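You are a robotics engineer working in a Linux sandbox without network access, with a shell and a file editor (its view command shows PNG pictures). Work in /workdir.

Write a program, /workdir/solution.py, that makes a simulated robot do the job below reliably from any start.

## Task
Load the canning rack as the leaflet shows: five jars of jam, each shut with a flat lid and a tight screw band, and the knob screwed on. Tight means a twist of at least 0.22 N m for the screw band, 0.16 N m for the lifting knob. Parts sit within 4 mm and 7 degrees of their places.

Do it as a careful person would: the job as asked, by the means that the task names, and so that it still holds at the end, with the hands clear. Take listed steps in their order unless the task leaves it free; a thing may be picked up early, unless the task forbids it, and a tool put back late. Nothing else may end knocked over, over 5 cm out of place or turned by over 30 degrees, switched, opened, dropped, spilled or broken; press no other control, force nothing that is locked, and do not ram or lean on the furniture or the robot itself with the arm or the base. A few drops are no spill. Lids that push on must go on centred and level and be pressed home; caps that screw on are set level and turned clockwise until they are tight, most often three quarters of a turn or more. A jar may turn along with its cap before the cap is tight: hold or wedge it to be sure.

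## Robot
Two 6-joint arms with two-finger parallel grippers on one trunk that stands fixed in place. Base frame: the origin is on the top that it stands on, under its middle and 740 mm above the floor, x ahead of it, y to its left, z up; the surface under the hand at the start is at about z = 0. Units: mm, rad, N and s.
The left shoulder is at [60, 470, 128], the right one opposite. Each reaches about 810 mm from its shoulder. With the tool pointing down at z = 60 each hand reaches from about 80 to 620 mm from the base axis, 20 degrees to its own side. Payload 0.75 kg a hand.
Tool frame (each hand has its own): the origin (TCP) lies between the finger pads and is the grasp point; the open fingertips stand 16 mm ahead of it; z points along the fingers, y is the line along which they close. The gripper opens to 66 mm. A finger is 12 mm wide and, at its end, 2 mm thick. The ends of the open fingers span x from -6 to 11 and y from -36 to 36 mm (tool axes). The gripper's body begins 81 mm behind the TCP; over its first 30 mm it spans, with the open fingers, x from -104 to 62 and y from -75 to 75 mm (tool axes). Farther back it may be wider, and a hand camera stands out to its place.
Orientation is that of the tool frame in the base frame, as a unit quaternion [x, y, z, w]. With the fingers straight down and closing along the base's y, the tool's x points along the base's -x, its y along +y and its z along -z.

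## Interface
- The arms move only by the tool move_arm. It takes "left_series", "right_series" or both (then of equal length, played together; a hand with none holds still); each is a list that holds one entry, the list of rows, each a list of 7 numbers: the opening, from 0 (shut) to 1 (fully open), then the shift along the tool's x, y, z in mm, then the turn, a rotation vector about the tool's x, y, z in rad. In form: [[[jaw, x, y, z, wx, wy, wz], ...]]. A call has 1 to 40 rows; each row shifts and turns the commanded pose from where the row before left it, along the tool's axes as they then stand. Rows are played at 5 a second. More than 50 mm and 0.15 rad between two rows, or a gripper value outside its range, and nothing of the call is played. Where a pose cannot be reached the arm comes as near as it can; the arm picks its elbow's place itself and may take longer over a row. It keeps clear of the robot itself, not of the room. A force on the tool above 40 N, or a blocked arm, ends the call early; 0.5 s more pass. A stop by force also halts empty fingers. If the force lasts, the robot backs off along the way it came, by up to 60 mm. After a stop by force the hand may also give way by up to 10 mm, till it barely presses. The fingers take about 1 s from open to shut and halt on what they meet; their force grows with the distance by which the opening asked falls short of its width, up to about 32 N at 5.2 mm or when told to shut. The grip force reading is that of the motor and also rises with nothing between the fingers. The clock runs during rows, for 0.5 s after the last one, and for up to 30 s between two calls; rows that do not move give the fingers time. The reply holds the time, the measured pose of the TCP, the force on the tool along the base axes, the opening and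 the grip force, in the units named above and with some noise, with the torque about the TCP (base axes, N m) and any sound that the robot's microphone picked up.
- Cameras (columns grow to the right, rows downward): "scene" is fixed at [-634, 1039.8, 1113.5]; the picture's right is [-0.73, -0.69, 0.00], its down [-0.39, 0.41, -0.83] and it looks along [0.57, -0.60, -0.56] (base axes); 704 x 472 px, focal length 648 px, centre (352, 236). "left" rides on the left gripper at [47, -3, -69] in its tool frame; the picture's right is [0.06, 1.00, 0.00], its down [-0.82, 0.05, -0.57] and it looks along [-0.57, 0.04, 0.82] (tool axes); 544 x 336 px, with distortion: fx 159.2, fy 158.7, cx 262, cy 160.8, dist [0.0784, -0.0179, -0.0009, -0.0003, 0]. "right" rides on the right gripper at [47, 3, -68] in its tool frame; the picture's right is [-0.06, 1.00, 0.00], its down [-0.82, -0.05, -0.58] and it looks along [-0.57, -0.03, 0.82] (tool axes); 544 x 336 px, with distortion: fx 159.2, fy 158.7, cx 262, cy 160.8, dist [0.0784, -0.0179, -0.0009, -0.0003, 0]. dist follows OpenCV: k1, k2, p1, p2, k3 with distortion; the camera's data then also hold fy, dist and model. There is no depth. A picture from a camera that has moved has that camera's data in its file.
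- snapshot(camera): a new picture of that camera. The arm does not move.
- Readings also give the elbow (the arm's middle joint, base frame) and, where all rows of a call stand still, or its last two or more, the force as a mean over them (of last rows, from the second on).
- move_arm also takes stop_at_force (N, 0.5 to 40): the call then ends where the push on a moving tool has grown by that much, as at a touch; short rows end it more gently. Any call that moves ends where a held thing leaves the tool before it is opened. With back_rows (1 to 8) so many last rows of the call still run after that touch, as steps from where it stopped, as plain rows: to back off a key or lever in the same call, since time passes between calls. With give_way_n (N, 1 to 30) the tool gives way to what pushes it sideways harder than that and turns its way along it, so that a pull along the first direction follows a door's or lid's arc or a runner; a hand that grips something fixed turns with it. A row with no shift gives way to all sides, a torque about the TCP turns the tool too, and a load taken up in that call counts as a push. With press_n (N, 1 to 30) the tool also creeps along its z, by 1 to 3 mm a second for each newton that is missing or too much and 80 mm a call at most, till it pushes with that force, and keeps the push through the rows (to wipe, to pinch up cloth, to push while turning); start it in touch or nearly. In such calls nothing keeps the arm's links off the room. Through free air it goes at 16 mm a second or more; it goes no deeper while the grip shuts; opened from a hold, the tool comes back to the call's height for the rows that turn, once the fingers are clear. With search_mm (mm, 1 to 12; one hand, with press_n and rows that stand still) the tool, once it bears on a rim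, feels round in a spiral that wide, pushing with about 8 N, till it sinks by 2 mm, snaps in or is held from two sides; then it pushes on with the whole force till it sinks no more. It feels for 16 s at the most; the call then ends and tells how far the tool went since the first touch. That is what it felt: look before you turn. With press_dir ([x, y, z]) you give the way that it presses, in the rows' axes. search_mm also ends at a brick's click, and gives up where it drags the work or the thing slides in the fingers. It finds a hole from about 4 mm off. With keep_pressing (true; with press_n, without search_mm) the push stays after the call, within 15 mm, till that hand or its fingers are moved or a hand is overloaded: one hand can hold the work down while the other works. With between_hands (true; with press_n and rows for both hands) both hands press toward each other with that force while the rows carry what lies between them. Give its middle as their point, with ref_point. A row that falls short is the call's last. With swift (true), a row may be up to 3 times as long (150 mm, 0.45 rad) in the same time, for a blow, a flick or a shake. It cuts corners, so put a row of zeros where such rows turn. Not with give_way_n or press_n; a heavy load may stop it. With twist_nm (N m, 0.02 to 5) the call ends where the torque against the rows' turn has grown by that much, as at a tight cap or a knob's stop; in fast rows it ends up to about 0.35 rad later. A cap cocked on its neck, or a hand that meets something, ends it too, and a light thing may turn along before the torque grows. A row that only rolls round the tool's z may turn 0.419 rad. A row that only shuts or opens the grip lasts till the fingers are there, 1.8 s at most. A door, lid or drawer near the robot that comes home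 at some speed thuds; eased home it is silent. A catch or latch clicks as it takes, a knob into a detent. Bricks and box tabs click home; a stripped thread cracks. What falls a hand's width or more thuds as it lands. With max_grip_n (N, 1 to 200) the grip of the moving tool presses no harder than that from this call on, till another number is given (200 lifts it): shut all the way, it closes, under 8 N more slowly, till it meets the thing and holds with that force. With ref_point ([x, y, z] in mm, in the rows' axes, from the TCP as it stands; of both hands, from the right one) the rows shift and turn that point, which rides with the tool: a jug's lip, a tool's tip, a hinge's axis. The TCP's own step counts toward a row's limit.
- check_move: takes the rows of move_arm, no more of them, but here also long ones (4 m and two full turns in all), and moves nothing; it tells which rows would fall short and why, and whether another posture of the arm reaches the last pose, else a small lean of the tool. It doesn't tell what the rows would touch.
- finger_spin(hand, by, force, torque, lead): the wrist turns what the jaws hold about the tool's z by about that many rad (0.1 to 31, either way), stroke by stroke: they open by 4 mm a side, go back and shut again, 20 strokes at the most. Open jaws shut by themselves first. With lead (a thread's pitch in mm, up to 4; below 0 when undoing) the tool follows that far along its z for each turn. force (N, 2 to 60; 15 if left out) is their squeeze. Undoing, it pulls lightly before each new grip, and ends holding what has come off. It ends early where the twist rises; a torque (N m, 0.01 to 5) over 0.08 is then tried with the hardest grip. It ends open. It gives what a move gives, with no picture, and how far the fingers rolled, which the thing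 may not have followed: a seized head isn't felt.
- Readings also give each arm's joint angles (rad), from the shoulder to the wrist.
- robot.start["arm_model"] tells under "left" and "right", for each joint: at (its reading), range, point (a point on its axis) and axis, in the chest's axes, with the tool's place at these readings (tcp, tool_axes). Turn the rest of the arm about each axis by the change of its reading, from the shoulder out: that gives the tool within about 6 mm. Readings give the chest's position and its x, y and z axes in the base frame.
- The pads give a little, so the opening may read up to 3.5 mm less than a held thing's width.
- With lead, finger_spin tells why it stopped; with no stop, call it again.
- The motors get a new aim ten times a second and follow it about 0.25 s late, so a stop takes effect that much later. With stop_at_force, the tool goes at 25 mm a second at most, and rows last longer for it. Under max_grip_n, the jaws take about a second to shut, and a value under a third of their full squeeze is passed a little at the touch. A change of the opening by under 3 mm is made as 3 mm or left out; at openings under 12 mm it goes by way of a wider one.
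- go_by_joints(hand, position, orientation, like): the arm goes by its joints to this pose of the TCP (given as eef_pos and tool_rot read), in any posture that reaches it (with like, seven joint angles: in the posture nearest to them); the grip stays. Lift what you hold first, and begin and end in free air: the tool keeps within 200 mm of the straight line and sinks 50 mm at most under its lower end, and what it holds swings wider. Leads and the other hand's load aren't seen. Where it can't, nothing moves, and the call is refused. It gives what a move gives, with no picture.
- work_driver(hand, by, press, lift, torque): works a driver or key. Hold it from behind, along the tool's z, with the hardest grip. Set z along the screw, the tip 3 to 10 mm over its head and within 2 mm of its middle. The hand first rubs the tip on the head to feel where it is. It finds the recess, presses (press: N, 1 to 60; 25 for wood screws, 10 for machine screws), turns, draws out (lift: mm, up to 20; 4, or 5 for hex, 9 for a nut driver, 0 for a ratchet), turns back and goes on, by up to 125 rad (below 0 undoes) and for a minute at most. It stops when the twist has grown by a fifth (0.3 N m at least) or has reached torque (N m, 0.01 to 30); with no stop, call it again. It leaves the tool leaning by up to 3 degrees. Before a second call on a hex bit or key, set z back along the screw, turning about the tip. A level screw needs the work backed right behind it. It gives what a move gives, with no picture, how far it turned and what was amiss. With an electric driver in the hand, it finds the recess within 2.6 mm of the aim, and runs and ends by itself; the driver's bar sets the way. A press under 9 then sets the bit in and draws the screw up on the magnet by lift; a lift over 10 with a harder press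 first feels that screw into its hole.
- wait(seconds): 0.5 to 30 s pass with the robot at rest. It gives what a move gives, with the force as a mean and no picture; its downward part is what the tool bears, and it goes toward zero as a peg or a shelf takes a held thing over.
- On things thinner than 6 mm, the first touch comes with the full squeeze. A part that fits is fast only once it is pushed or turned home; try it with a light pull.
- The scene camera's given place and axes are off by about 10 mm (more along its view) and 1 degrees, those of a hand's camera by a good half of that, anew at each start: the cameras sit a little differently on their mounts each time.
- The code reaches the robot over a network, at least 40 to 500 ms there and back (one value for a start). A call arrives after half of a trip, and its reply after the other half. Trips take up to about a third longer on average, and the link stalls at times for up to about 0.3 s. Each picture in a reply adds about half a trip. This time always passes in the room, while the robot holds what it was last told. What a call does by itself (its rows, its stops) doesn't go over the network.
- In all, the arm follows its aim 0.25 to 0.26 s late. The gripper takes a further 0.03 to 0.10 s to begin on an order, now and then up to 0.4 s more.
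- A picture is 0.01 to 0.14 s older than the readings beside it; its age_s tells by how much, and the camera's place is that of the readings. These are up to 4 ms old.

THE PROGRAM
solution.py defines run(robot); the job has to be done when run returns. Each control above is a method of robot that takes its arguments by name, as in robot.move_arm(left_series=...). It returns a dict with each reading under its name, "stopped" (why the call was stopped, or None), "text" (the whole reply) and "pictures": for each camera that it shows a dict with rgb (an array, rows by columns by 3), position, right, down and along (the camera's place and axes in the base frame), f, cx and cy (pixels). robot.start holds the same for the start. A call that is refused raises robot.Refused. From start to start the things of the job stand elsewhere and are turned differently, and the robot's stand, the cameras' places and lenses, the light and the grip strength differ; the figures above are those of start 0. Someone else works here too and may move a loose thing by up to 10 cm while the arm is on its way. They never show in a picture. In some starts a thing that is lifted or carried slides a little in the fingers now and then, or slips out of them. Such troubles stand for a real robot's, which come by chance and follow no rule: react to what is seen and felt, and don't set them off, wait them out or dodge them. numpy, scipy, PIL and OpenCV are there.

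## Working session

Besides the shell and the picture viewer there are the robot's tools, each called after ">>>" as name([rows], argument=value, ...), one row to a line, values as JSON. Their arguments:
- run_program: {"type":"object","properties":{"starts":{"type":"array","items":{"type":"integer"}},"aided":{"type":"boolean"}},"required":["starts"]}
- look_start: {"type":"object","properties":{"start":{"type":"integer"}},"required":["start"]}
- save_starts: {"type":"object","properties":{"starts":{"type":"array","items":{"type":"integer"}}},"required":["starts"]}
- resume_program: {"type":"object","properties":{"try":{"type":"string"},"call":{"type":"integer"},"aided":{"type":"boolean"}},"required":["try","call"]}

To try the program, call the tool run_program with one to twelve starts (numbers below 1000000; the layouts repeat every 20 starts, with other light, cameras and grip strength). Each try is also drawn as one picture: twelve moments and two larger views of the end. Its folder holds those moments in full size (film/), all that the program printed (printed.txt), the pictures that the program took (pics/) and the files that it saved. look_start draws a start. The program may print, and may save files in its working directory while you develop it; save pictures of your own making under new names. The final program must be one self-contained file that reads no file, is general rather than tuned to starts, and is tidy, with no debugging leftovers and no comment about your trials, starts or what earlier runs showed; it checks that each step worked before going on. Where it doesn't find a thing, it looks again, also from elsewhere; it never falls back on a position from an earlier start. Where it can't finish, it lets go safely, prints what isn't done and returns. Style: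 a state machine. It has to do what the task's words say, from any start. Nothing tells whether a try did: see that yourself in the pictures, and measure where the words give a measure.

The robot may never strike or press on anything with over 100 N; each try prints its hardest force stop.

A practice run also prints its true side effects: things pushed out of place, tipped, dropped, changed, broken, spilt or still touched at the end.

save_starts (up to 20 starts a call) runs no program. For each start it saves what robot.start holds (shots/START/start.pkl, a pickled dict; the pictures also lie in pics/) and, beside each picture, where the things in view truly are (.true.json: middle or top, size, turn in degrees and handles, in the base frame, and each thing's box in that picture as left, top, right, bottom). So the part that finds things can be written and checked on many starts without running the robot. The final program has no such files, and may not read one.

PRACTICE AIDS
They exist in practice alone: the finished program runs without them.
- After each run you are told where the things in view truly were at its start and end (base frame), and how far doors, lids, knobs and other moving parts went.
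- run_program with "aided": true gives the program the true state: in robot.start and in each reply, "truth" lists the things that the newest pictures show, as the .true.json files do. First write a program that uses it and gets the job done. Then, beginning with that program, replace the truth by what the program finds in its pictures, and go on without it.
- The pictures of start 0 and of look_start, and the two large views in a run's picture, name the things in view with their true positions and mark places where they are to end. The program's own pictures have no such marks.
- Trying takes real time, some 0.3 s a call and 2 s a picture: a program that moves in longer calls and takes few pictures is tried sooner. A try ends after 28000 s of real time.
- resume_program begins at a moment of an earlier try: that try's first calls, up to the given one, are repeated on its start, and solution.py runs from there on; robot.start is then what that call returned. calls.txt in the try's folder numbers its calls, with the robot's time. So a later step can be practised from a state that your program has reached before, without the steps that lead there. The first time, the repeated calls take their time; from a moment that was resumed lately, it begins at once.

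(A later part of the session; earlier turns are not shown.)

```bash
cd /workdir && cat dev/p5_hand.py && sed -n 1,330p dev/p6_job.py
```

```text
# ---------------------------------------------------------------- a hand with its camera

OFFSET_SPREAD = np.radians([1.3, 0.5, 0.5, 3.0, 2.2, 2.5])


def box(*spans):
    return np.stack(np.meshgrid(*[np.linspace(a, b, int(np.ceil((b - a) / 12)) + 1) for a, b in spans]), -1).reshape(-1, 3)


def gripper_points(width):
    """Points of the gripper in the tool frame: fingers, rail, bracket, camera and wrist."""
    fingers = [(x, side * (width / 2 + y), 16 - h) for h in range(0, 97, 6) for side in (1, -1)
               for x in np.linspace(max(-2.3 - 0.365 * h, -28), min(7.5 + 0.2 * h, 20), 3 + h // 16)
               for y in (0.1 * h, min(2 + 0.44 * h, 34))]
    return np.vstack([fingers, box((-28, 22), (-75, 75), (-108, -81)), box((-106, -20), (-25, 25), (-140, -94)),
                      box((30, 62), (-16, 16), (-88, -57)), box((-28, 28), (-35, 35), (-230, -108))])


class Hand(Arm):
    """An arm with its camera, and the pose in the tool frame of what it holds."""

    def __init__(self, robot, side):
        super().__init__(robot, side)
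        self.nominal = inv(self.tool) @ camera_pose(robot.start["pictures"][side])
        self.mount, self.cast = self.nominal, np.zeros(2)
        self.kind = self.held = self.sureness = None

    def look(self):
        return View(self.robot.snapshot(camera=self.side)["pictures"][self.side], self.pose, self.mount, self.width, self.cast)

    def bearing(self, point):
        return heading_of(point - self.shoulder)

    def within_reach(self, pose):
        """The pose, with the fingers leant from or toward the shoulder as far as the reach needs; or None."""
        axis = np.cross(level(self.bearing(pose[:3, 3])), UP)
        for lean in (0, 0.06, -0.06, 0.12, -0.12, 0.2, -0.2, 0.3, -0.3, 0.4, -0.4, 0.5, -0.5, 0.65):
            leant = nudged(pose, np.r_[0, 0, 0, lean * axis])
            if self.posture(leant) is not None:
                return leant
        return None

    def above(self, pose, height):
        """The pose at this height, within reach."""
        high = self.within_reach(raised(pose, height - pose[2, 3]))
        if high is None:
            raise Trouble(f"the {self.side} arm can't get above {np.round(pose[:3, 3])}")
        return high

    def rise(self, height):
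        if self.pose[2, 3] < height - 12:
            self.move(self.above(self.pose, height), settle=0)

    def fly(self, pose, height):
        """Up to the height, across, and down to the pose if that is lower."""
        self.rise(height)
        self.travel(self.above(pose, max(height, pose[2, 3])))
        if pose[2, 3] < height - 1:
            self.move(pose)

    def carry(self, pose, obstacles, floor):
        """Takes what it holds to the pose or above it: gently, and no higher than the floor and the obstacles on the way ask.

        An obstacle is (x, y, radius, top).
        """
        gap = difference(pose, self.pose)
        way = [self.pose, *self.way_to(pose, int(max(np.linalg.norm(gap[:3]) / 13, np.linalg.norm(gap[3:]) / 0.1)) + 1)]
        sunk = 1.1 * self.kind.height  # it may slide a little
        foot = np.vstack([share * self.kind.width * RADIAL[::6] for share in (0.5, 0.2)]) - sunk * UP
        points, needs = np.vstack([gripper_points(self.width), apply(self.held, foot)]), []
        for stop in way:
            places = apply(stop, points)
            near = np.linalg.norm(places[:, None, :2] - obstacles[:, :2], axis=2) < obstacles[:, 2] + 10
            tops = np.maximum(np.where(near, obstacles[:, 3], 0).max(1), floor)
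            needs.append(stop[2, 3] + (tops + 12 - places[:, 2]).max())
        needs[0], needs[-1] = max(needs[0], self.pose[2, 3]), max(needs[-1], pose[2, 3])
        heights = [max(need - 0.8 * apart(stop, other) for need, other in zip(needs, way)) for stop in way]
        print('    carry', np.round(heights[::3]), heights[-1] - pose[2, 3])  #dbg
        self.move(*(self.above(stop, height) for stop, height in zip(way, heights)), step=24)

    def line_up(self, pose, point, height, axis=UP):
        """Brings the tool over the pose, so that one of its points stands this far up the axis from its place."""
        place = apply(pose, point)
        goal = self.solve(pose, self.q + self.offsets)
        if goal is None:
            raise Trouble(f"the {self.side} arm can't reach {np.round(place)}")
        start = self.forward(self.inched(goal, point, place + (height + 10) * axis))[0]
        self.move(start, step=20, settle=3)
        if apart(self.pose, start) > 3:
            self.move(start)
        for more in (4.5, 2.5, 1.2, 0):
            off = apply(self.pose, point) - place
            if off @ axis < height - 0.5 or (more < 4 and np.linalg.norm(np.cross(off, axis)) < 0.45):
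                break
            self.inch(point, place + min(height + more, off @ axis - 0.8) * axis)
            print('      inch', apply(self.pose, point) - place - (height + more) * axis)  #dbg

    def lower(self, pose, point, entry, beyond):
        """Down to a pose whose last stretch is a fit, and a little beyond, pressing lightly; gives how far the point is off."""
        self.line_up(pose, point, entry + 2.5)
        place = apply(pose, point)
        for height in np.linspace(entry, -beyond, int(np.clip((entry + beyond) / 3.4, 1, 3)) + 1)[1:]:
            self.inch(point, place + height * UP, free=False)
            left = apply(self.pose, point) - place
            print('      down', '%.1f' % height, left, self.reply[self.side + '_contact_force'])  #dbg
            if not 2 - beyond < left[2] < height + 2.2:
                break
        return left

    def grip(self, width, force=200):
        """Shuts the fingers on a thing of this width."""
        self.set_jaw(0, max_grip_n=force)
        if not -6 < self.width - width < 3:
            raise Trouble(f"the {self.side} fingers shut to {self.width:.0f} mm on a thing of {width:.0f} mm")

    def wring(self, twist, step):
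        """Twists what the fingers grip, step by step, up to this torque about the upright; gives the share that it bore.

        Where the fingers slip before that, the third highest reading counts.
        """
        shares = [0.0] * 3
        for _ in range(12):
            if not self.play(self.roll(step, step / 2 + 1e-6)):
                break
            about_upright = self.reply[self.side + "_moment"][2]
            print('      twist %.2f %.2f' % (self.twist, about_upright))  #dbg
            shares.append(min(self.twist, about_upright / 0.75) / twist)
            if shares[-1] > 1 or self.twist > 1.5 * twist:
                return 1.0
        return sorted(shares)[-3]

    def take(self, kind, thing, force):
        """Shuts the fingers on the thing at this pose."""
        self.grip(kind.width, force)
        self.kind, self.held, self.sureness = kind, inv(self.pose) @ thing, 0.6
        self.held[1, 3] = 0

    def let_go(self):
        """Eases the arm and opens the fingers."""
        rows = self.bear(0) + self.still(1)
        self.jaw, self.kind = 1.0, None
        self.play(rows + self.still(3))

    def holds(self):
        return self.kind is not None and 0.45 * self.kind.width < self.width < self.kind.width + 5

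    def check_hold(self, view):
        """Measures how the thing sits in the fingers and leaves it out of the view; tells whether it shows clearly."""
        if not self.holds():
            raise Trouble(f"the {self.kind.name} slipped out of the fingers")
        own = copy(view)
        own.tool = np.eye(4)
        down = -self.held[:3, 2] * min(1.0, self.kind.height / 40)
        held, quality = fit_thing(self.kind, [own], self.held, [1.5, 0.5, 1.5, 0.015, 0.06])
        if quality < 0.75:
            fits = [fit_thing(self.kind, [own], shifted(self.held, slide * down), [4, 0.5, 4, 0.03, 0.2]) for slide in (0, 8, 16)]
            better = max(fits, key=lambda f: f[1])
            held, quality = better if better[1] > quality + 0.1 else (held, quality)
        print('    held', held[:3, 3].round(1), held[:3, 2], '%.2f' % quality, 'was', self.held[:3, 3].round(1), self.held[:3, 2], self.width)  #dbg
        slid = np.linalg.norm(difference(held, self.held) * [1, 1, 0.7, 25, 25, 0]) > 2.5
        if quality > (0.6 if slid else self.sureness):
            self.held, self.sureness = held, quality
        view.hide(view.tool @ self.held, self.kind.width / 2 + 2, self.kind.height)
        return quality > 0.55


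def find_offsets(hands, sightings):
    """Sets the arms' joint offsets from (hand, joint readings, rack in the tool frame) of a rack at rest.

    Gives the rack's pose and the hands of the sightings that agree with it.
    """
    roughs = [hand.forward(q)[0] @ seen for hand, q, seen in sightings]
    rough = min(roughs, key=lambda r: sum(angle(r[:3, 0], other[:3, 0]) for other in roughs))
    start = frame(rot(UP * heading_of(rough[:3, 0])), rough[:3, 3] * [1, 1, 0])

    def rack(x):
        return nudged(start, np.r_[x[12:14], 0, 0, 0, x[14]])

    def misfit(x):
        offsets = dict(zip(hands, x[:12].reshape(2, 6)))
        return np.concatenate([difference(hand.forward(q + offsets[hand])[0] @ seen, rack(x)) * [1, 1, 1, 250, 250, 250]
                               for hand, q, seen in sightings])

    x = np.zeros(15)
    for scale in (20, 3, 0.5):
        x = fit(misfit, x, np.r_[OFFSET_SPREAD, OFFSET_SPREAD, 60, 60, 0.3], scale)
    for hand, offsets in zip(hands, x[:12].reshape(2, 6)):
        hand.offsets = offsets
    print("    misfit", np.abs(misfit(x)).reshape(-1, 6).max(1))  #dbg
    return rack(x), [s[0] for s, errors in zip(sightings, misfit(x).reshape(-1, 6)) if np.abs(errors).max() < 3.5]

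# ---------------------------------------------------------------- the job

SLOT_RADIUS, RING_TOP, POST_TOP, POST_WIDTH = 70.0, 31.0, 100.0, 11.0
THREAD_LEAD, BAND_TRAVEL = 4.0, 5.0
KNOB_LEAD, KNOB_THREAD = 1.25, 12 * np.pi  # its sinking in one turn, and the turn that takes it down the post
BAND_TWIST, KNOB_TWIST = 0.52, 0.3  # N m as read, well over what the job asks, since the readings hold friction
TIP = np.array([2.6, 0.0, 16.0])
CLEAR = 145.0
MOST_TRIES = 10
EMPTY, JARRED, LIDDED, STARTED, SEATED, TIGHT = range(6)

# Its arm; how far below its top the fingertips go; the grip in N; how far its top rests above the rim
# (or the post's tip) that takes it. Counted from that rest: the height for a last look, the height from
# which it goes straight down, and how far past its rest the hand aims.
Handling = namedtuple("Handling", "side depth grip rest hover entry beyond")
HANDLING = {JAR: Handling("right", 30.0, 200, 0.0, 50.0, 25.0, 2.0), LID: Handling("left", 4.5, 12, 2.5, 30.0, 9.0, -2.2),
            BAND: Handling("left", 11.0, 200, 9.5, 32.0, 9.0, 1.5), KNOB: Handling("right", 15.0, 200, 23.5, 50.0, 3.0, 2.0)}
STRETCH = {"left": ((70, 20), (640, 580)), "right": ((40, -540), (640, -60))}
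OUTLOOKS = {"left": [(230, 150, 0), (370, 170, 0), (370, 330, 0), (230, 330, 0), (380, 450, 0), (240, 240, -1.5), (300, 400, 1.4)],
            "right": [(180, -250, 0), (340, -280, 0), (420, -330, 0), (260, -400, 0), (330, -180, 0), (200, -280, 1.8), (340, -380, -1.2)]}
PARK = {"left": (290, 370, 215), "right": (290, -370, 215)}
WORK_SPOT, FRONT_RING = np.array([208.0, -36.0]), -0.41
NUDGES = [(0, 0), (0, 0), (1.5, 0), (-1.5, 0), (0, 1.5), (0, -1.5)]


def holding_jar(jar, way):
    """The tool's pose that pinches a jar's body, coming in low from the side that way points to."""
    return reaching(hand_axes(way + np.pi, np.pi / 2 - 0.42), [2.6, 0, 11], [*jar[:2, 3], 44])


def turning_band(jar, way):
    """The tool's pose that pinches a jar's band, leaning away from the hand that holds the jar."""
    return reaching(hand_axes(way + 0.08, 0.47), [2.6, 0, 13], [*jar[:2, 3], 69])


class Slot:
    """A wire ring of the rack, or its post: how far it is loaded and screwed, and where each arm has seen its rim."""

    def __init__(self, place):
        self.place, self.stage, self.rims = place, EMPTY, {}
        self.squeezes, self.turned, self.borne = 0, 0.0, 0.0


class Job:
    """The state machine: each state is a method that returns the next one."""

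    def __init__(self, robot):
        self.hands = {side: Hand(robot, side) for side in ("left", "right")}
        self.left, self.right = self.hands.values()
        self.slots = [Slot(SLOT_RADIUS * level(np.pi / 2 + i * 2 * np.pi / 5) + JAR.top * UP) for i in range(5)]
        self.post = Slot(POST_TOP * UP)
        self.loose = {kind: [] for kind in HANDLING}
        self.taken = {kind: [] for kind in HANDLING}
        self.fallen, self.mishaps = [], []
        self.rack = self.kind = self.slot = self.thing = self.fall = None
        self.hand, self.resume = self.right, self.fit_cameras
        self.tries = Counter()

    @property
    def troubles(self):
        return Trouble, self.left.robot.Refused, np.linalg.LinAlgError

    # ---- where things are

    @property
    def seat(self):
        """The pose that the thing of the present step is to have."""
        return raised(self.rim(self.slot, self.hand), HANDLING[self.kind].rest)

    def other(self, hand):
        return self.left if hand is self.right else self.right

    def rim(self, slot, hand):
        """The pose of the rim of the slot's jar, or of the post's tip, as this hand knows it."""
        return slot.rims.get(hand.side, slot.rims.get("right", frame(origin=apply(self.rack, slot.place))))

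    def note(self, kind, view, *guesses):
        """Updates the list of loose things of a kind from a view of the hand's side of the table and round the guesses."""
        corners = np.array([*STRETCH[self.hand.side], *(g[:2, 3] + by for g in guesses for by in (-70, 70))])
        margin = np.array([0, 60 * bool(self.mishaps)])  # what was dropped may have rolled
        low, high = corners.min(0) - margin, corners.max(0) + margin
        found = [f for f in find_things(kind, view, low, high, *guesses) if apart(f[0], self.rack) > PLATE_RADIUS]
        for pose, quality in found:
            quality -= np.linalg.norm(view.eye - pose[:3, 3]) / 1500
            near = [t for t in self.loose[kind] if apart(t[0], pose) < 0.8 * kind.width]
            if all(quality > q for _, q in near):
                self.forget(kind, pose)
                self.loose[kind].append((pose, quality))
        if kind is JAR and self.mishaps:
            fallen = find_fallen_jars(self.without_jars(view), low - [60, 0], high + [60, 0])
            self.fallen = fallen + [old for old in self.fallen if all(np.linalg.norm(old - new) > 45 for new in fallen)]
        return [pose for pose, _ in found]

    def without_jars(self, view):
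        """The view without the jars that are known to stand on the table or in the rack."""
        view = copy(view)
        for top in [pose for pose, _ in self.loose[JAR]] + [self.rim(s, self.right) for s in self.slots if s.stage > EMPTY]:
            view.hide(top, JAR.width / 2 + 1, JAR.height)
        return view

    def glimpses(self):
        """The places near the rack where the knob may be, but hasn't been seen from close by."""
        return [pose for pose, quality in self.loose[KNOB] if quality < 1 and apart(pose, self.rack) < 280]

    def forget(self, kind, pose):
        self.loose[kind] = [t for t in self.loose[kind] if apart(t[0], pose) >= 0.8 * kind.width]

    def see_rack(self, view):
        """The rack's pose in a view, or None. It takes more holes to bear out a move than a rack at rest."""
        best, most = None, 0.0
        for guess in [self.rack, *likely_racks(view, self.rack[:2, 3])]:
            rack, count = track_rack(view, guess, (4, 4, 1.5, 0.006, 0.006, 0.03))
            move, spots = self.rack_move(rack), len(dark_spots(view, (-65, -65), (65, 65), rack))
            score = count * np.interp(move, (5, 30), (1, 0.8))
            if score > most and count >= (max(10, 0.35 * spots) if move < 6 else max(25, 0.45 * spots)):
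                best, most = rack, score
        print('    rack', round(most), None if best is None else difference(best, self.rack))  #dbg
        return best

    def rack_move(self, rack):
        """How far the rack's rings have gone if it has this pose."""
        return max(np.linalg.norm(apply(rack, s.place) - apply(self.rack, s.place)) for s in self.slots)

    def follow_rack(self, view, exact):
        """Takes over where a view shows the rack: exactly, or only if it was moved. Tells whether it shows."""
        rack = self.see_rack(view)
        if rack is None:
            return False
        rack = frame(rot(UP * heading_of(rack[:3, 0])), rack[:3, 3] * [1, 1, 0])
        moved = self.rack_move(rack) > 6
        if moved:
            print('    RACK MOVED', difference(rack, self.rack))  #dbg
            for slot in self.slots:
                slot.rims = {side: rack @ inv(self.rack) @ rim for side, rim in slot.rims.items()}
        if moved or exact:
            self.rack = rack
        return True

    def jar_shows(self, hand, view):
        """Tells whether a view shows one of the rack's jars where it is known to be."""
        for slot in self.slots:
            if slot.stage > EMPTY:
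                kind = (JAR, LID, BAND)[min(slot.stage, STARTED) - 1]
                top = raised(self.rim(slot, hand), HANDLING[kind].rest - BAND_TRAVEL * (slot.stage > STARTED))
                seen, quality = fit_thing(kind, [view], top, [1.5, 1.5, 1, 0.01, 0.01])
                if quality > 0.6 and apart(seen, top) < 3.5:
                    return True
        return False

    # ---- how the hands get there

    def obstacles(self):
        """What stands on the table: (x, y, radius, top) each."""
        things = [(self.rim(self.post, self.right), 6, 0) if self.post.stage == EMPTY else (self.rim(self.post, self.right), 16, 22)]
        things += [(self.rim(s, self.right), 33, RING_TOP - JAR.top) for s in self.slots]
        things += [(self.rim(s, self.right), 29, 9.5 if s.stage == STARTED else 4.5) for s in self.slots if s.stage > EMPTY]
        things += [(p, kind.width / 2, 2) for kind, loose in self.loose.items() for p, _ in loose]
        things += [(frame(origin=middle), 42, 38) for middle in self.fallen]
        things += [(p, 16, -3) for p in self.taken[LID]]  # the stands of the lids
        return np.array([(*p[:2, 3], radius, p[2, 3] + more) for p, radius, more in things])

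    def carry(self, hand, pose, hover):
        """Carries what the hand holds to this far above a pose. It clears any jar unless the places of all are known."""
        known = len(self.loose[JAR]) + len(self.fallen) + sum(s.stage > EMPTY for s in self.slots) + (hand.kind is JAR)
        floor = BAND.top if known >= len(self.slots) else JAR.top
        hand.carry(hand.above(pose, pose[2, 3] + hover), self.obstacles(), floor)

    def clearance(self, pose, width, own):
        """How far the gripper at this pose keeps from all but the thing at own."""
        posts = [(0, 0, 52, 70), (0, 0, 40, 900), (*self.rack[:2, 3], PLATE_RADIUS + 3, PLATE_TOP)]
        posts += [(*hand.shoulder[:2], 100, 195) for hand in self.hands.values()]
        posts += [post for post in self.obstacles() if np.linalg.norm(post[:2] - own[:2, 3]) > 25]
        points, posts = apply(pose, gripper_points(width)), np.array(posts)
        gaps = np.maximum(np.linalg.norm(points[:, None, :2] - posts[:, :2], axis=2) - posts[:, 2], points[:, 2:] - posts[:, 3])
        behind = max(own[0, 3] + 45, 405) + 0.4 * points[:, 2] - points[:, 0]  # the leaflet leans behind the things
        body = points[(points - pose[:3, 3]) @ pose[:3, 2] < -50]
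        return min(gaps.min(), behind.min(), body[:, 2].min() - MAT_TOP)

    def mishaps_at(self, pose):
        return sum(apart(pose, p) < 15 and np.linalg.norm(difference(pose, p)[3:]) < 0.25 for p in self.mishaps)

    def best_heading(self, hand, pose_at, own, least=60.0):
        """The heading near the arm's own bearing at which the tool's pose is best reached and clear, or None; and its cost."""
        bearing, best = hand.bearing(own[:3, 3]), None
        lift = max(25.0, HANDLING[self.kind].depth + 8) * (own[:3, 2] if own[2, 2] > 0.85 else UP)
        for turn in sorted(np.arange(-3.0, 3.01, 0.2), key=abs):
            if 3 * abs(turn) >= least:
                break
            pose = pose_at(bearing + turn)
            cost = 3 * abs(turn) + 0.5 * max(0.0, np.linalg.norm(hand.wrist(raised(pose, 25))) - 562)
            cost += 10 * self.mishaps_at(pose)
            if cost < least and hand.posture(pose) is not None and hand.posture(shifted(pose, lift)) is not None:
                gap = self.clearance(pose, FULL_OPENING, own)
                cost += 2 * max(0.0, 12 - gap)
                if gap > 0 and cost < least:
                    best, least = bearing + turn, cost
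        return best, least

    def best_lean(self, hand, kind, *tops):
        """The lean with which the hand best takes or sets a thing at all these poses, and its heading at the first."""
        best, least = None, 100.0
        for lean in (0.0,) if kind is KNOB else sorted(np.arange(-0.56, 0.57, 0.08).round(2), key=abs):
            cost, headings = 15 * abs(lean), []
            for top in tops:
                heading, more = self.best_heading(hand, lambda a: self.grasp(kind, top, a, lean), top, least - cost)
                cost, headings = cost + more, headings + [heading]
            if None not in headings:
                best, least = (lean, headings[0]), cost
        if best is None:
            raise Trouble(f"the {hand.side} arm can't reach the {kind.name} at {np.round(tops[0][:3, 3])}")
        return best

    def free_sweep(self, hand, own, longest):
        """The first heading and the angle of the longest clockwise stroke that the upright hand can make there."""
        headings = hand.bearing(own[:3, 3]) + np.arange(2.8, -2.81, -0.2)
        poses = [frame(hand_axes(a), own[:3, 3]) for a in headings]
        free = [hand.posture(pose) is not None and self.clearance(pose, FULL_OPENING, own) > 5 for pose in poses]
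        strokes = [(i, n) for n in range(round(longest / 0.2), 4, -1) for i in sorted(range(len(free) - n), key=lambda i: abs(i + n / 2 - 14))
                   if all(free[i:i + n + 1])]
        if not strokes:
            raise Trouble(f"the {hand.side} hand has no room to turn at {np.round(own[:2, 3])}")
        return headings[strokes[0][0]], 0.2 * strokes[0][1]

    def best_hands(self, jar):
        """The hand that holds a jar and the side that it comes from, with the most room for both hands."""
        outward, options = heading_of(jar[:3, 3] - self.rack[:3, 3]), []
        for holder, sign in ((self.left, 1), (self.right, -1)):
            for way in sign * np.arange(0.4, 2.7, 0.1):
                if abs(wrap(way - outward)) > 1.0:
                    continue
                hold, turn, turner = holding_jar(jar, way), turning_band(jar, way), self.other(holder)
                back = shifted(hold, 25 * level(way))
                postures = [holder.posture(pose, -1) for pose in (hold, back, raised(back, 110))]
                if any(q is None or q[4] > -0.2 for q in postures) or any(turner.posture(raised(turn, up)) is None for up in (0, 65)):
                    continue
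                gaps = [self.clearance(pose, FULL_OPENING, jar) for pose in (hold, back, turn)]
                options.append((np.minimum(gaps, 18).min() + 0.05 * np.minimum(gaps, 25).sum() - 3 * abs(abs(way) - 1.5), holder.side, way))
        if not options or max(options)[0] < -1:
            raise Trouble("the hands have no room at a jar")
        print('    hands', max(options))  #dbg
        return self.hands[max(options)[1]], max(options)[2]

    @staticmethod
    def grasp(kind, thing, heading, lean):
        """The tool's pose that takes the thing."""
        axes = swing(UP, thing[:3, 2]) @ hand_axes(heading, lean)
        return reaching(axes, TIP * [0.3, 1, 1] if kind is KNOB else TIP, thing[:3, 3] - HANDLING[kind].depth * thing[:3, 2])

    @staticmethod
    def setting(hand, seat, heading):
        """The tool's pose that puts what it holds at the seat."""
        axes = hand_axes(heading)
        return reaching(swing(axes @ hand.held[:3, 2], seat[:3, 2]) @ axes, hand.held[:3, 3], seat[:3, 3])

    def park(self, hand):
        pose = frame(hand_axes(0), PARK[hand.side])
        if hand.q[4] < 0:
            hand.swing_to(hand.posture(pose))
        elif apart(hand.pose, pose) > 20:
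            hand.fly(pose, CLEAR)

    def withdraw(self, hand):
        """Opens the hand and takes it out, back along its fingers and then up."""
        if hand.pose[2, 3] < CLEAR - 12:
            hand.let_go()
            if hand.q[4] < 0:
                back = shifted(hand.pose, -25 * unit(hand.pose[:3, 2] * [1, 1, 0]))
                hand.move(back, raised(back, 155 - back[2, 3]))
            else:
                hand.move(shifted(hand.pose, -22 * hand.pose[:3, 2]), hand.above(hand.pose, CLEAR), step=[12, 30])

    def views_of(self, hand, top, lean, heading):
        """Views of a place in the rack: from where the hand is if that is above it, and then from several sides."""
        if apart(hand.pose, top) < 25 and hand.pose[2, 3] < top[2, 3] + 85:
            yield hand.look()
        for turn, height in ((0, 45), (0.5, 60), (-0.5, 60)):
            pose = hand.within_reach(frame(hand_axes(heading + turn, lean), top[:3, 3] + height * UP))
            if pose is not None and self.clearance(pose, FULL_OPENING, top) > 3:
                hand.fly(pose, CLEAR)
                yield hand.look()

    def look_at(self, hand, kind, top, lean, heading, spread):
        """Measures a thing in the rack from above; None if it doesn't show."""
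        for view in self.views_of(hand, top, lean, heading):
            seen, quality = fit_thing(kind, [view], top, spread)
            print('    look', kind.name, seen[:3, 3].round(1), difference(seen, top)[:5], '%.2f %.2f' % (quality, face_share(kind, view, seen)))  #dbg
            if is_there(kind, view, seen, quality):
                return seen
            self.follow_rack(view, False)
        return None

    def set_down(self, hand, seat, heading, entry, beyond):
        """Lowers what the hand holds toward the seat; gives how far it is off."""
        foot = apply(hand.held, -hand.kind.height * UP)
        left = hand.lower(self.setting(hand, seat, heading), foot, entry, beyond)
        if not hand.holds():
            raise Trouble(f"the {hand.kind.name} slipped out of the fingers")
        return left

    @staticmethod
    def thread_takes(hand, sweep):
        """Turns the knob onto the post and tries it with a light pull; if it comes off, the hand turns back."""
        was = hand.pose  #dbg
        hand.play(hand.bear(4) + hand.roll(sweep))
        low = hand.pose[2, 3]
        hand.play(hand.bear(-6) + hand.still(2))
        print('    thread', low - was[2, 3], hand.pose[:3, 3] - was[:3, 3], hand.twist, hand.width)  #dbg
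        if not hand.holds():
            raise Trouble("the knob slipped out of the fingers")
        if hand.pose[2, 3] - low < 2.5:
            return True
        hand.play(hand.roll(-sweep))
        return False

    # ---- states: getting ready

    def fit_cameras(self):
        """Finds where each camera sits on its hand, and its colour cast."""
        for hand in (self.right, self.left):
            views = [hand.look()]
            for width in (40, 20, 55, 30):
                hand.set_jaw(width)
                views.append(hand.look())
                mount = find_mount(views[-3:], hand.nominal) if len(views) >= 3 else None
                if mount is not None:
                    break
            hand.set_jaw(FULL_OPENING)
            if mount is None:
                raise Trouble(f"the {hand.side} camera doesn't show its fingers")
```

```bash
cd /workdir && sed -n 330,640p dev/p6_job.py
```

```text
                raise Trouble(f"the {hand.side} camera doesn't show its fingers")
            hand.mount, hand.cast = mount, views[0].wood_cast()
        self.resume = self.fit_arms
        return self.resume

    def fit_arms(self):
        """Finds the errors of the joint readings, by looking at the rack from several sides with each hand."""
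        sightings = []
        for hand in (self.left, self.right):
            self.park(self.other(hand))
            place, count = None, 0
            if sightings:
                place = (self.left.forward(sightings[-1][1])[0] @ sightings[-1][2])[:3, 3]
            for turn, back, height, lean in ((0, 130, 230, 0.15), (0.7, 70, 170, 0.3), (-0.7, 70, 170, 0.3), (0, 30, 200, 0.4),
                                             (0, 150, 150, 0), (0.4, 110, 240, 0.2), (-0.4, 110, 240, 0.2), (0, 190, 260, 0.3)):
                aim = np.array([330.0, -40, 0]) if place is None else place
                heading = hand.bearing(aim) + turn
                pose = hand.within_reach(frame(hand_axes(heading, lean), aim * [1, 1, 0] - back * level(heading) + height * UP))
                if pose is None or np.hypot(*pose[:2, 3]) < 190 or count >= 5:
                    continue
                hand.fly(pose, CLEAR)
                view = hand.look()
                rack = search_rack(view, (120, -220), (540, 140))
                if rack is not None and track_rack(view, rack)[1] >= 70:
                    sightings.append((hand, hand.q.copy(), inv(view.tool) @ rack))
                    place, count = rack[:3, 3], count + 1
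            if count < 3:
                raise Trouble(f"the {hand.side} hand doesn't see the rack")
        self.rack, agreeing = find_offsets([self.left, self.right], sightings)
        print("    offsets", np.degrees([self.left.offsets, self.right.offsets]).ravel(), len(sightings), self.rack[:3, 3])  #dbg
        if len(agreeing) < len(sightings) - 1 or min(map(agreeing.count, self.hands.values())) < 3:
            self.left.offsets, self.right.offsets = np.zeros((2, 6))
            raise Trouble("the sightings of the rack don't agree")
        self.resume = self.fetch_rack
        return self.resume

    def rack_spot(self, views):
        """The bare place on the table that lies nearest to where both arms work best."""
        bare = False
        for view in views:
            wood, seen, points = view.plan(view.colours["wood"], (40, -260), (540, 180), 0.0, 2.0)
            bare = bare | (seen & (wood > 0.5))
        bare |= np.linalg.norm(points[..., :2] - self.rack[:2, 3], axis=2) < PLATE_RADIUS + 6
        bare = ndimage.binary_closing(np.pad(bare, 2, "edge"), iterations=2)[2:-2, 2:-2]
        room = 2.0 * ndimage.distance_transform_edt(np.pad(bare, 1))[1:-1, 1:-1]
        off = np.linalg.norm((points[..., :2] - WORK_SPOT) * [1.5, 1], axis=2)
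        cost = off + 1.5 * np.maximum(114 - room, 0) + 30 * np.maximum(PLATE_RADIUS + 4 - room, 0)
        best = np.unravel_index(np.argmin(cost), cost.shape)
        print("    spot", points[best], room[best])  #dbg
        if room[best] < PLATE_RADIUS or off[best] > 70:
            raise Trouble("there is no bare place for the rack")
        return points[best]

    def fetch_rack(self):
        """Carries the empty rack by its post to where both arms reach all of it."""
        hand, views = self.right, []
        for x, y, heading in ((200, -40, 1.3), (200, -160, 0.9), (190, -100, 0)):
            hand.fly(frame(hand_axes(heading), (x, y, 250)), CLEAR)
            views.append(hand.look())
            self.note(JAR, views[-1])
        self.follow_rack(views[-1], True)
        spot = self.rack_spot(views)
        heading = hand.bearing(self.rack[:3, 3])

        def hold(lean):
            return reaching(hand_axes(heading, lean), TIP, apply(self.rack, 62 * UP))

        lean = next((v for v in (0, 0.1, 0.2, 0.3, 0.4) if hand.posture(raised(hold(v), 35)) is not None), 0.4)
        hand.jaw = 45 / FULL_OPENING
        hand.fly(hand.above(shifted(hold(lean), -25 * level(heading)), CLEAR), CLEAR)
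        before = self.rack
        if not self.follow_rack(hand.look(), True) or apart(self.rack, before) > 15:
            raise Trouble("the rack isn't where it was")
        hand.move(raised(hold(lean), 25), hold(lean), step=20)
        hand.settle_at(hold(lean), within=1.2)
        hand.grip(POST_WIDTH)
        taken = hand.pose
        turn = min((wrap(FRONT_RING - heading_of(self.rack[:3, :3] @ s.place)) for s in self.slots), key=abs)
        goal = nudged(self.rack, np.r_[spot - self.rack[:3, 3], 0, 0, turn])
        put = goal @ inv(self.rack) @ taken
        hand.settle_at(raised(taken, 22), within=4)
        hand.move(raised(put, 22), step=15)
        hand.settle_at(raised(put, 10), within=2)
        hand.move(raised(put, -1), step=4, free=False)
        print('    down', difference(hand.pose, put), turn)  #dbg
        self.rack = hand.pose @ inv(taken) @ self.rack
        self.withdraw(hand)
        hand.move(shifted(hand.pose, -40 * level(heading) + 25 * UP))
        if not self.follow_rack(hand.look(), True) or np.linalg.norm(difference(self.rack, goal) * [1, 1, 0, 0, 0, 100]) > 12:
            raise Trouble("the rack isn't where it was to go")
        self.resume = self.plan
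        return self.resume

    # ---- states: loading

    def plan(self):
        """Picks the next step, in the leaflet's order."""
        self.resume = self.plan
        stage = min(slot.stage for slot in self.slots)
        self.loose.update({kind: [] for kind in (JAR, LID, BAND)[:stage]})
        self.fallen = [] if stage > EMPTY else self.fallen
        self.kind = KNOB if stage == TIGHT else (JAR, LID, BAND)[min(stage, LIDDED)]
        self.hand = self.hands[HANDLING[self.kind].side]
        if stage == SEATED and self.glimpses():
            return self.review
        if stage == TIGHT:
            self.slot = self.post
            if self.post.stage > EMPTY:
                return self.finish if self.post.stage == TIGHT else self.screw_knob
        else:
            shoulder = self.hand.shoulder
            self.slot = max((s for s in self.slots if s.stage == stage), key=lambda s: np.linalg.norm(apply(self.rack, s.place) - shoulder))
            if stage >= STARTED:
                return self.run_down if stage == STARTED else self.tighten
        self.park(self.other(self.hand))
        if self.kind is LID and "left" not in self.slot.rims:
            return self.sight_rims
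        return self.find if self.fall is None else self.seek

    def sight_rims(self):
        """Measures the rims of the open jars with the hand that will shut them. A jar whose rim doesn't show is checked anew."""
        hand = self.left
        for slot in self.slots:
            if "left" not in slot.rims:
                guess = self.rim(slot, hand)
                seen = self.look_at(hand, JAR, guess, *self.best_lean(hand, LID, guess), [2.5, 2.5, 1.5, 0.01, 0.01])
                if seen is None:
                    self.park(hand)
                    self.hand, self.kind, self.slot, slot.stage = self.right, JAR, slot, EMPTY
                    return self.inspect
                slot.rims["left"] = upright(seen)
        return self.plan

    def find(self):
        """Finds a loose thing of the kind and looks at it from above. What the left hand doesn't find, the right one looks for."""
        kind, hand = self.kind, self.hand
        hand.jaw = 1.0
        outlooks, tried = list(OUTLOOKS[hand.side]), []
        for _ in range(25):
            if kind is JAR and self.fallen:
                return self.examine_jar
            guesses = [t for t in self.loose[kind] if sum(apart(t[0], pose) < 20 for pose in tried) < 2]
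            if not guesses:
                if not outlooks:
                    break
                x, y, heading = outlooks.pop(0)
                hand.fly(frame(hand_axes(heading), (x, y, 230)), CLEAR)
                view = hand.look()
                for other in HANDLING:
                    if other is kind or HANDLING[other].side == hand.side:
                        self.note(other, view)
                continue
            guess = max(guesses, key=lambda t: (t[1] >= 1, min(t[1], 0.7) - apart(t[0], self.rack) / 3000))[0]
            self.forget(kind, guess)
            tried.append(guess)
            try:
                lean, heading = self.best_lean(hand, kind, guess, self.seat)
            except Trouble:
                continue
            print('    guess', guess[:3, 3], guess[:3, 2], lean, heading)  #dbg
            for turn in (0, 0.8):
                hand.fly(hand.above(frame(hand_axes(heading + turn, lean), guess[:3, 3]), max(CLEAR, guess[2, 3] + 95)), CLEAR)
                near = [pose for pose in self.note(kind, hand.look(), guess) if apart(pose, guess) < 25]
                if kind is JAR and self.fallen:
                    break
                if near:
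                    self.thing = near[0]
                    return self.examine_knob if kind is KNOB else self.pick
        if hand is self.right:
            raise Trouble(f"no loose {kind.name} is to be seen within reach")
        self.park(hand)
        self.hand = self.right
        return self.find

    def seek(self):
        """Looks from above round the place where a hand lost a thing."""
        hand, place, self.fall = self.hand, self.fall, None
        for turn in (1.2, 0):
            hand.fly(frame(hand_axes(hand.bearing(place) + turn), [*place[:2], 200]), CLEAR)
            view = hand.look()
            self.follow_rack(view, False)
            self.note(self.kind, view, frame(origin=[*place[:2], self.kind.top]))
        return self.find

    def views_round(self, middle, height):
        """The right hand's views of a place from three sides."""
        hand, views = self.right, []
        hand.rise(CLEAR)
        for turn in (-1.1, 1.1, 0):
            heading = hand.bearing(middle) + turn
            pose = hand.within_reach(frame(hand_axes(heading), middle - 30 * abs(turn) * level(heading) + height * UP))
            if pose is not None and self.clearance(pose, FULL_OPENING, frame(origin=middle)) > 3:
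                hand.travel(pose)
                views.append(hand.look())
        if not views:
            raise Trouble(f"the right hand can't look at {np.round(middle)}")
        return views

    def examine_knob(self):
        """Tells which way up the knob rests."""
        middle = self.thing[:3, 3] - MIDDLE[KNOB] * UP
        self.forget(KNOB, self.thing)
        self.thing, quality = fit_knob(self.views_round(middle, 55), middle)
        print('    knob', self.thing[:3, 3], self.thing[:3, 2], '%.2f' % quality)  #dbg
        if quality < 0.55:
            raise Trouble("the knob isn't where it was seen")
        return self.pick if self.thing[2, 2] > 0.85 else self.stand_up

    def examine_jar(self):
        """Tells how a fallen jar lies or leans."""
        middle = self.fallen.pop(0)
        self.thing, quality = fit_fallen_jar([self.without_jars(view) for view in self.views_round(middle, 105)], middle)
        middle, axis = apply(self.thing, -MIDDLE[JAR] * UP), self.thing[:3, 2]
        print('    jar', middle, axis, '%.2f' % quality)  #dbg
        if quality < 0.5 or any(apart(self.rim(s, self.right), frame(origin=middle)) < 30 for s in self.slots if s.stage > EMPTY):
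            raise Trouble("a fallen jar isn't where it was seen")
        if axis[2] < 0.4 and middle[2] < MAT_TOP + JAR.width / 2 + 5:
            self.thing = reaching(tilted_axes(LYING[JAR], heading_of(axis)), -MIDDLE[JAR] * UP, middle)
        return self.pick if axis[2] > 0.95 else self.stand_up

    def fallen_grasps(self, thing, leans):
        """The tool's poses that take a fallen thing, leaning toward its foot: (room, pose), the roomiest first."""
        hand, middle, grasps = self.right, apply(thing, -MIDDLE[self.kind] * UP), []
        way = heading_of(thing[:3, 2]) if thing[2, 2] > -0.85 else hand.bearing(middle) + np.pi / 2
        for lean, side in product(leans, (1, -1)):
            pose = reaching(hand_axes(way + np.pi * (side > 0), side * lean), [2.6, 0, 10], middle)
            back = shifted(pose, -40 * pose[:3, 2])
            if all(q is not None and q[4] > 0.3 for q in map(hand.posture, (pose, back, raised(back, 50)))):
                grasps.append((self.clearance(pose, FULL_OPENING, frame(origin=middle)), pose))
        return sorted((g for g in grasps if g[0] > 0), key=lambda g: -g[0])

    def free_seats(self, tilt):
        """Poses at this tilt on the places that the jars or the fallen thing leave free, the roomiest first."""
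        kind, posts = self.kind, self.obstacles()
        spots = [pose[:2, 3] for pose in self.taken[JAR]]
        spots += [np.mean(spots, 0)] if spots else []
        spots += [apply(self.thing, -MIDDLE[kind] * UP)[:2]] if kind is JAR else []
        rooms = [min((np.linalg.norm(posts[:, :2] - spot, axis=1) - posts[:, 2]).min(), np.linalg.norm(spot - self.rack[:2, 3]) - PLATE_RADIUS)
                 for spot in spots]
        spots = [np.r_[spots[k], MAT_TOP] for k in np.argsort(rooms)[::-1] if rooms[k] > np.hypot(kind.width, kind.height * (tilt > 0)) / 2 + 3]
        if tilt == 0:
            return [resting(kind, spot, 0, 0) for spot in spots]
        seats = [resting(kind, spot, tilt, way) for spot in spots for way in np.arange(0, 6, 0.5)]
        return sorted(seats, key=lambda seat: -sum(room for room, _ in self.fallen_grasps(seat, (0.8, 0.9))))

    def stand_up(self):
        """Turns a fallen thing up, by a quarter turn at most; where the hand has no room to lean, it lays it elsewhere first."""
        hand, kind, tilt = self.right, self.kind, angle(self.thing[:3, 2], UP)
        raised_to = 0 if tilt < 2.2 else LYING[kind]
        leans = [lean for lean in (0, 0.3, 0.55, 0.72, 0.8, 0.9) if abs(tilt - raised_to - lean) < 1]
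        self.fall, options = self.thing[:3, 3], []
        for leans, goal, detour in ((leans, raised_to, 0), ([0], max(tilt, LYING[kind]), 40)):
            for (room, pose), seat in product(self.fallen_grasps(self.thing, leans)[:4], self.free_seats(goal)[:3]):
                hand.held = inv(pose) @ self.thing
                heading, cost = self.best_heading(hand, lambda a: self.setting(hand, seat, a), seat)
                if heading is not None:
                    cost += detour + 50 * self.mishaps_at(pose) - 2 * min(room, 12) + 0.3 * len(options)
                    options.append((cost, pose, seat, heading))
        if not options:
            raise Trouble(f"the fallen {kind.name} can't be reached")
        return self.turn_up(*min(options, key=lambda option: option[0])[1:])

    def turn_up(self, pose, seat, heading):
        """Takes the fallen thing with the tool at this pose and sets it on the seat."""
        hand, kind = self.right, self.kind
        print('    stand', pose[:3, 2], seat[:3, 3], seat[:3, 2], heading)  #dbg
        self.mishaps.append(pose)  # if it comes to another try, another grasp goes first
        hand.fly(shifted(pose, -40 * pose[:3, 2]), CLEAR)
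        hand.settle_at(pose, within=1.5, step=10)
        hand.take(kind, self.thing, HANDLING[kind].grip)
        hand.fly(raised(self.setting(hand, seat, heading), 25), CLEAR)
        self.set_down(hand, seat, heading, 4, MAT_TOP + 2)
        self.withdraw(hand)
        middle, self.fall = apply(seat, -MIDDLE[kind] * UP), None
        if kind is JAR and seat[2, 2] < 0.5:
            self.fallen.insert(0, middle)
        else:
            self.forget(kind, seat)
            self.loose[kind].append((frame(origin=[*middle[:2], kind.top]), 1.0))
        return self.find

    def pick(self):
        """Measures the thing from close by, takes it and lifts it."""
        kind, hand, how = self.kind, self.hand, HANDLING[self.kind]
        self.forget(kind, self.thing)
        for _ in range(3):
            guess = self.thing
            lean, heading = self.best_lean(hand, kind, guess, self.seat)
            hand.move(hand.above(shifted(self.grasp(kind, guess, heading, lean), (how.depth + 28) * guess[:3, 2] * [1, 1, 0]), guess[2, 3] + 44))
            view = hand.look()
            self.thing, quality = fit_standing(kind, view, guess, 2.5, 0.07)
            print('    near', self.thing[:3, 3].round(1), self.thing[:3, 2], '%.2f %.2f' % (quality, face_share(kind, view, self.thing)), lean)  #dbg
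            if not is_there(kind, view, self.thing, quality):
                self.note(kind, view)
                raise Trouble(f"the {kind.name} isn't where it was seen")
            if angle(self.thing[:3, 2], UP) < 0.085:
                self.thing = upright(self.thing)
            if apart(self.thing, guess) < 4 and angle(self.thing[:3, 2], guess[:3, 2]) < 0.08:
                break
        pose, axis = self.grasp(kind, self.thing, heading, lean), self.thing[:3, 2]
        if how.depth > 15:
            hand.move(shifted(pose, (how.depth + 8) * axis), settle=0)
        hand.line_up(pose, TIP, 2.0, axis)
        hand.inch(TIP, apply(pose, TIP))
        print('    at', apply(hand.pose, TIP) - apply(pose, TIP), difference(hand.pose, pose)[3:])  #dbg
        hand.take(kind, self.thing, how.grip)
        if apart(self.thing, self.rack) > PLATE_RADIUS:
            self.taken[kind].append(self.thing)
        hand.move(shifted(pose, 15 * axis), hand.above(pose, pose[2, 3] + 32), step=[10, 20])
        hand.check_hold(hand.look())
        return self.place
```

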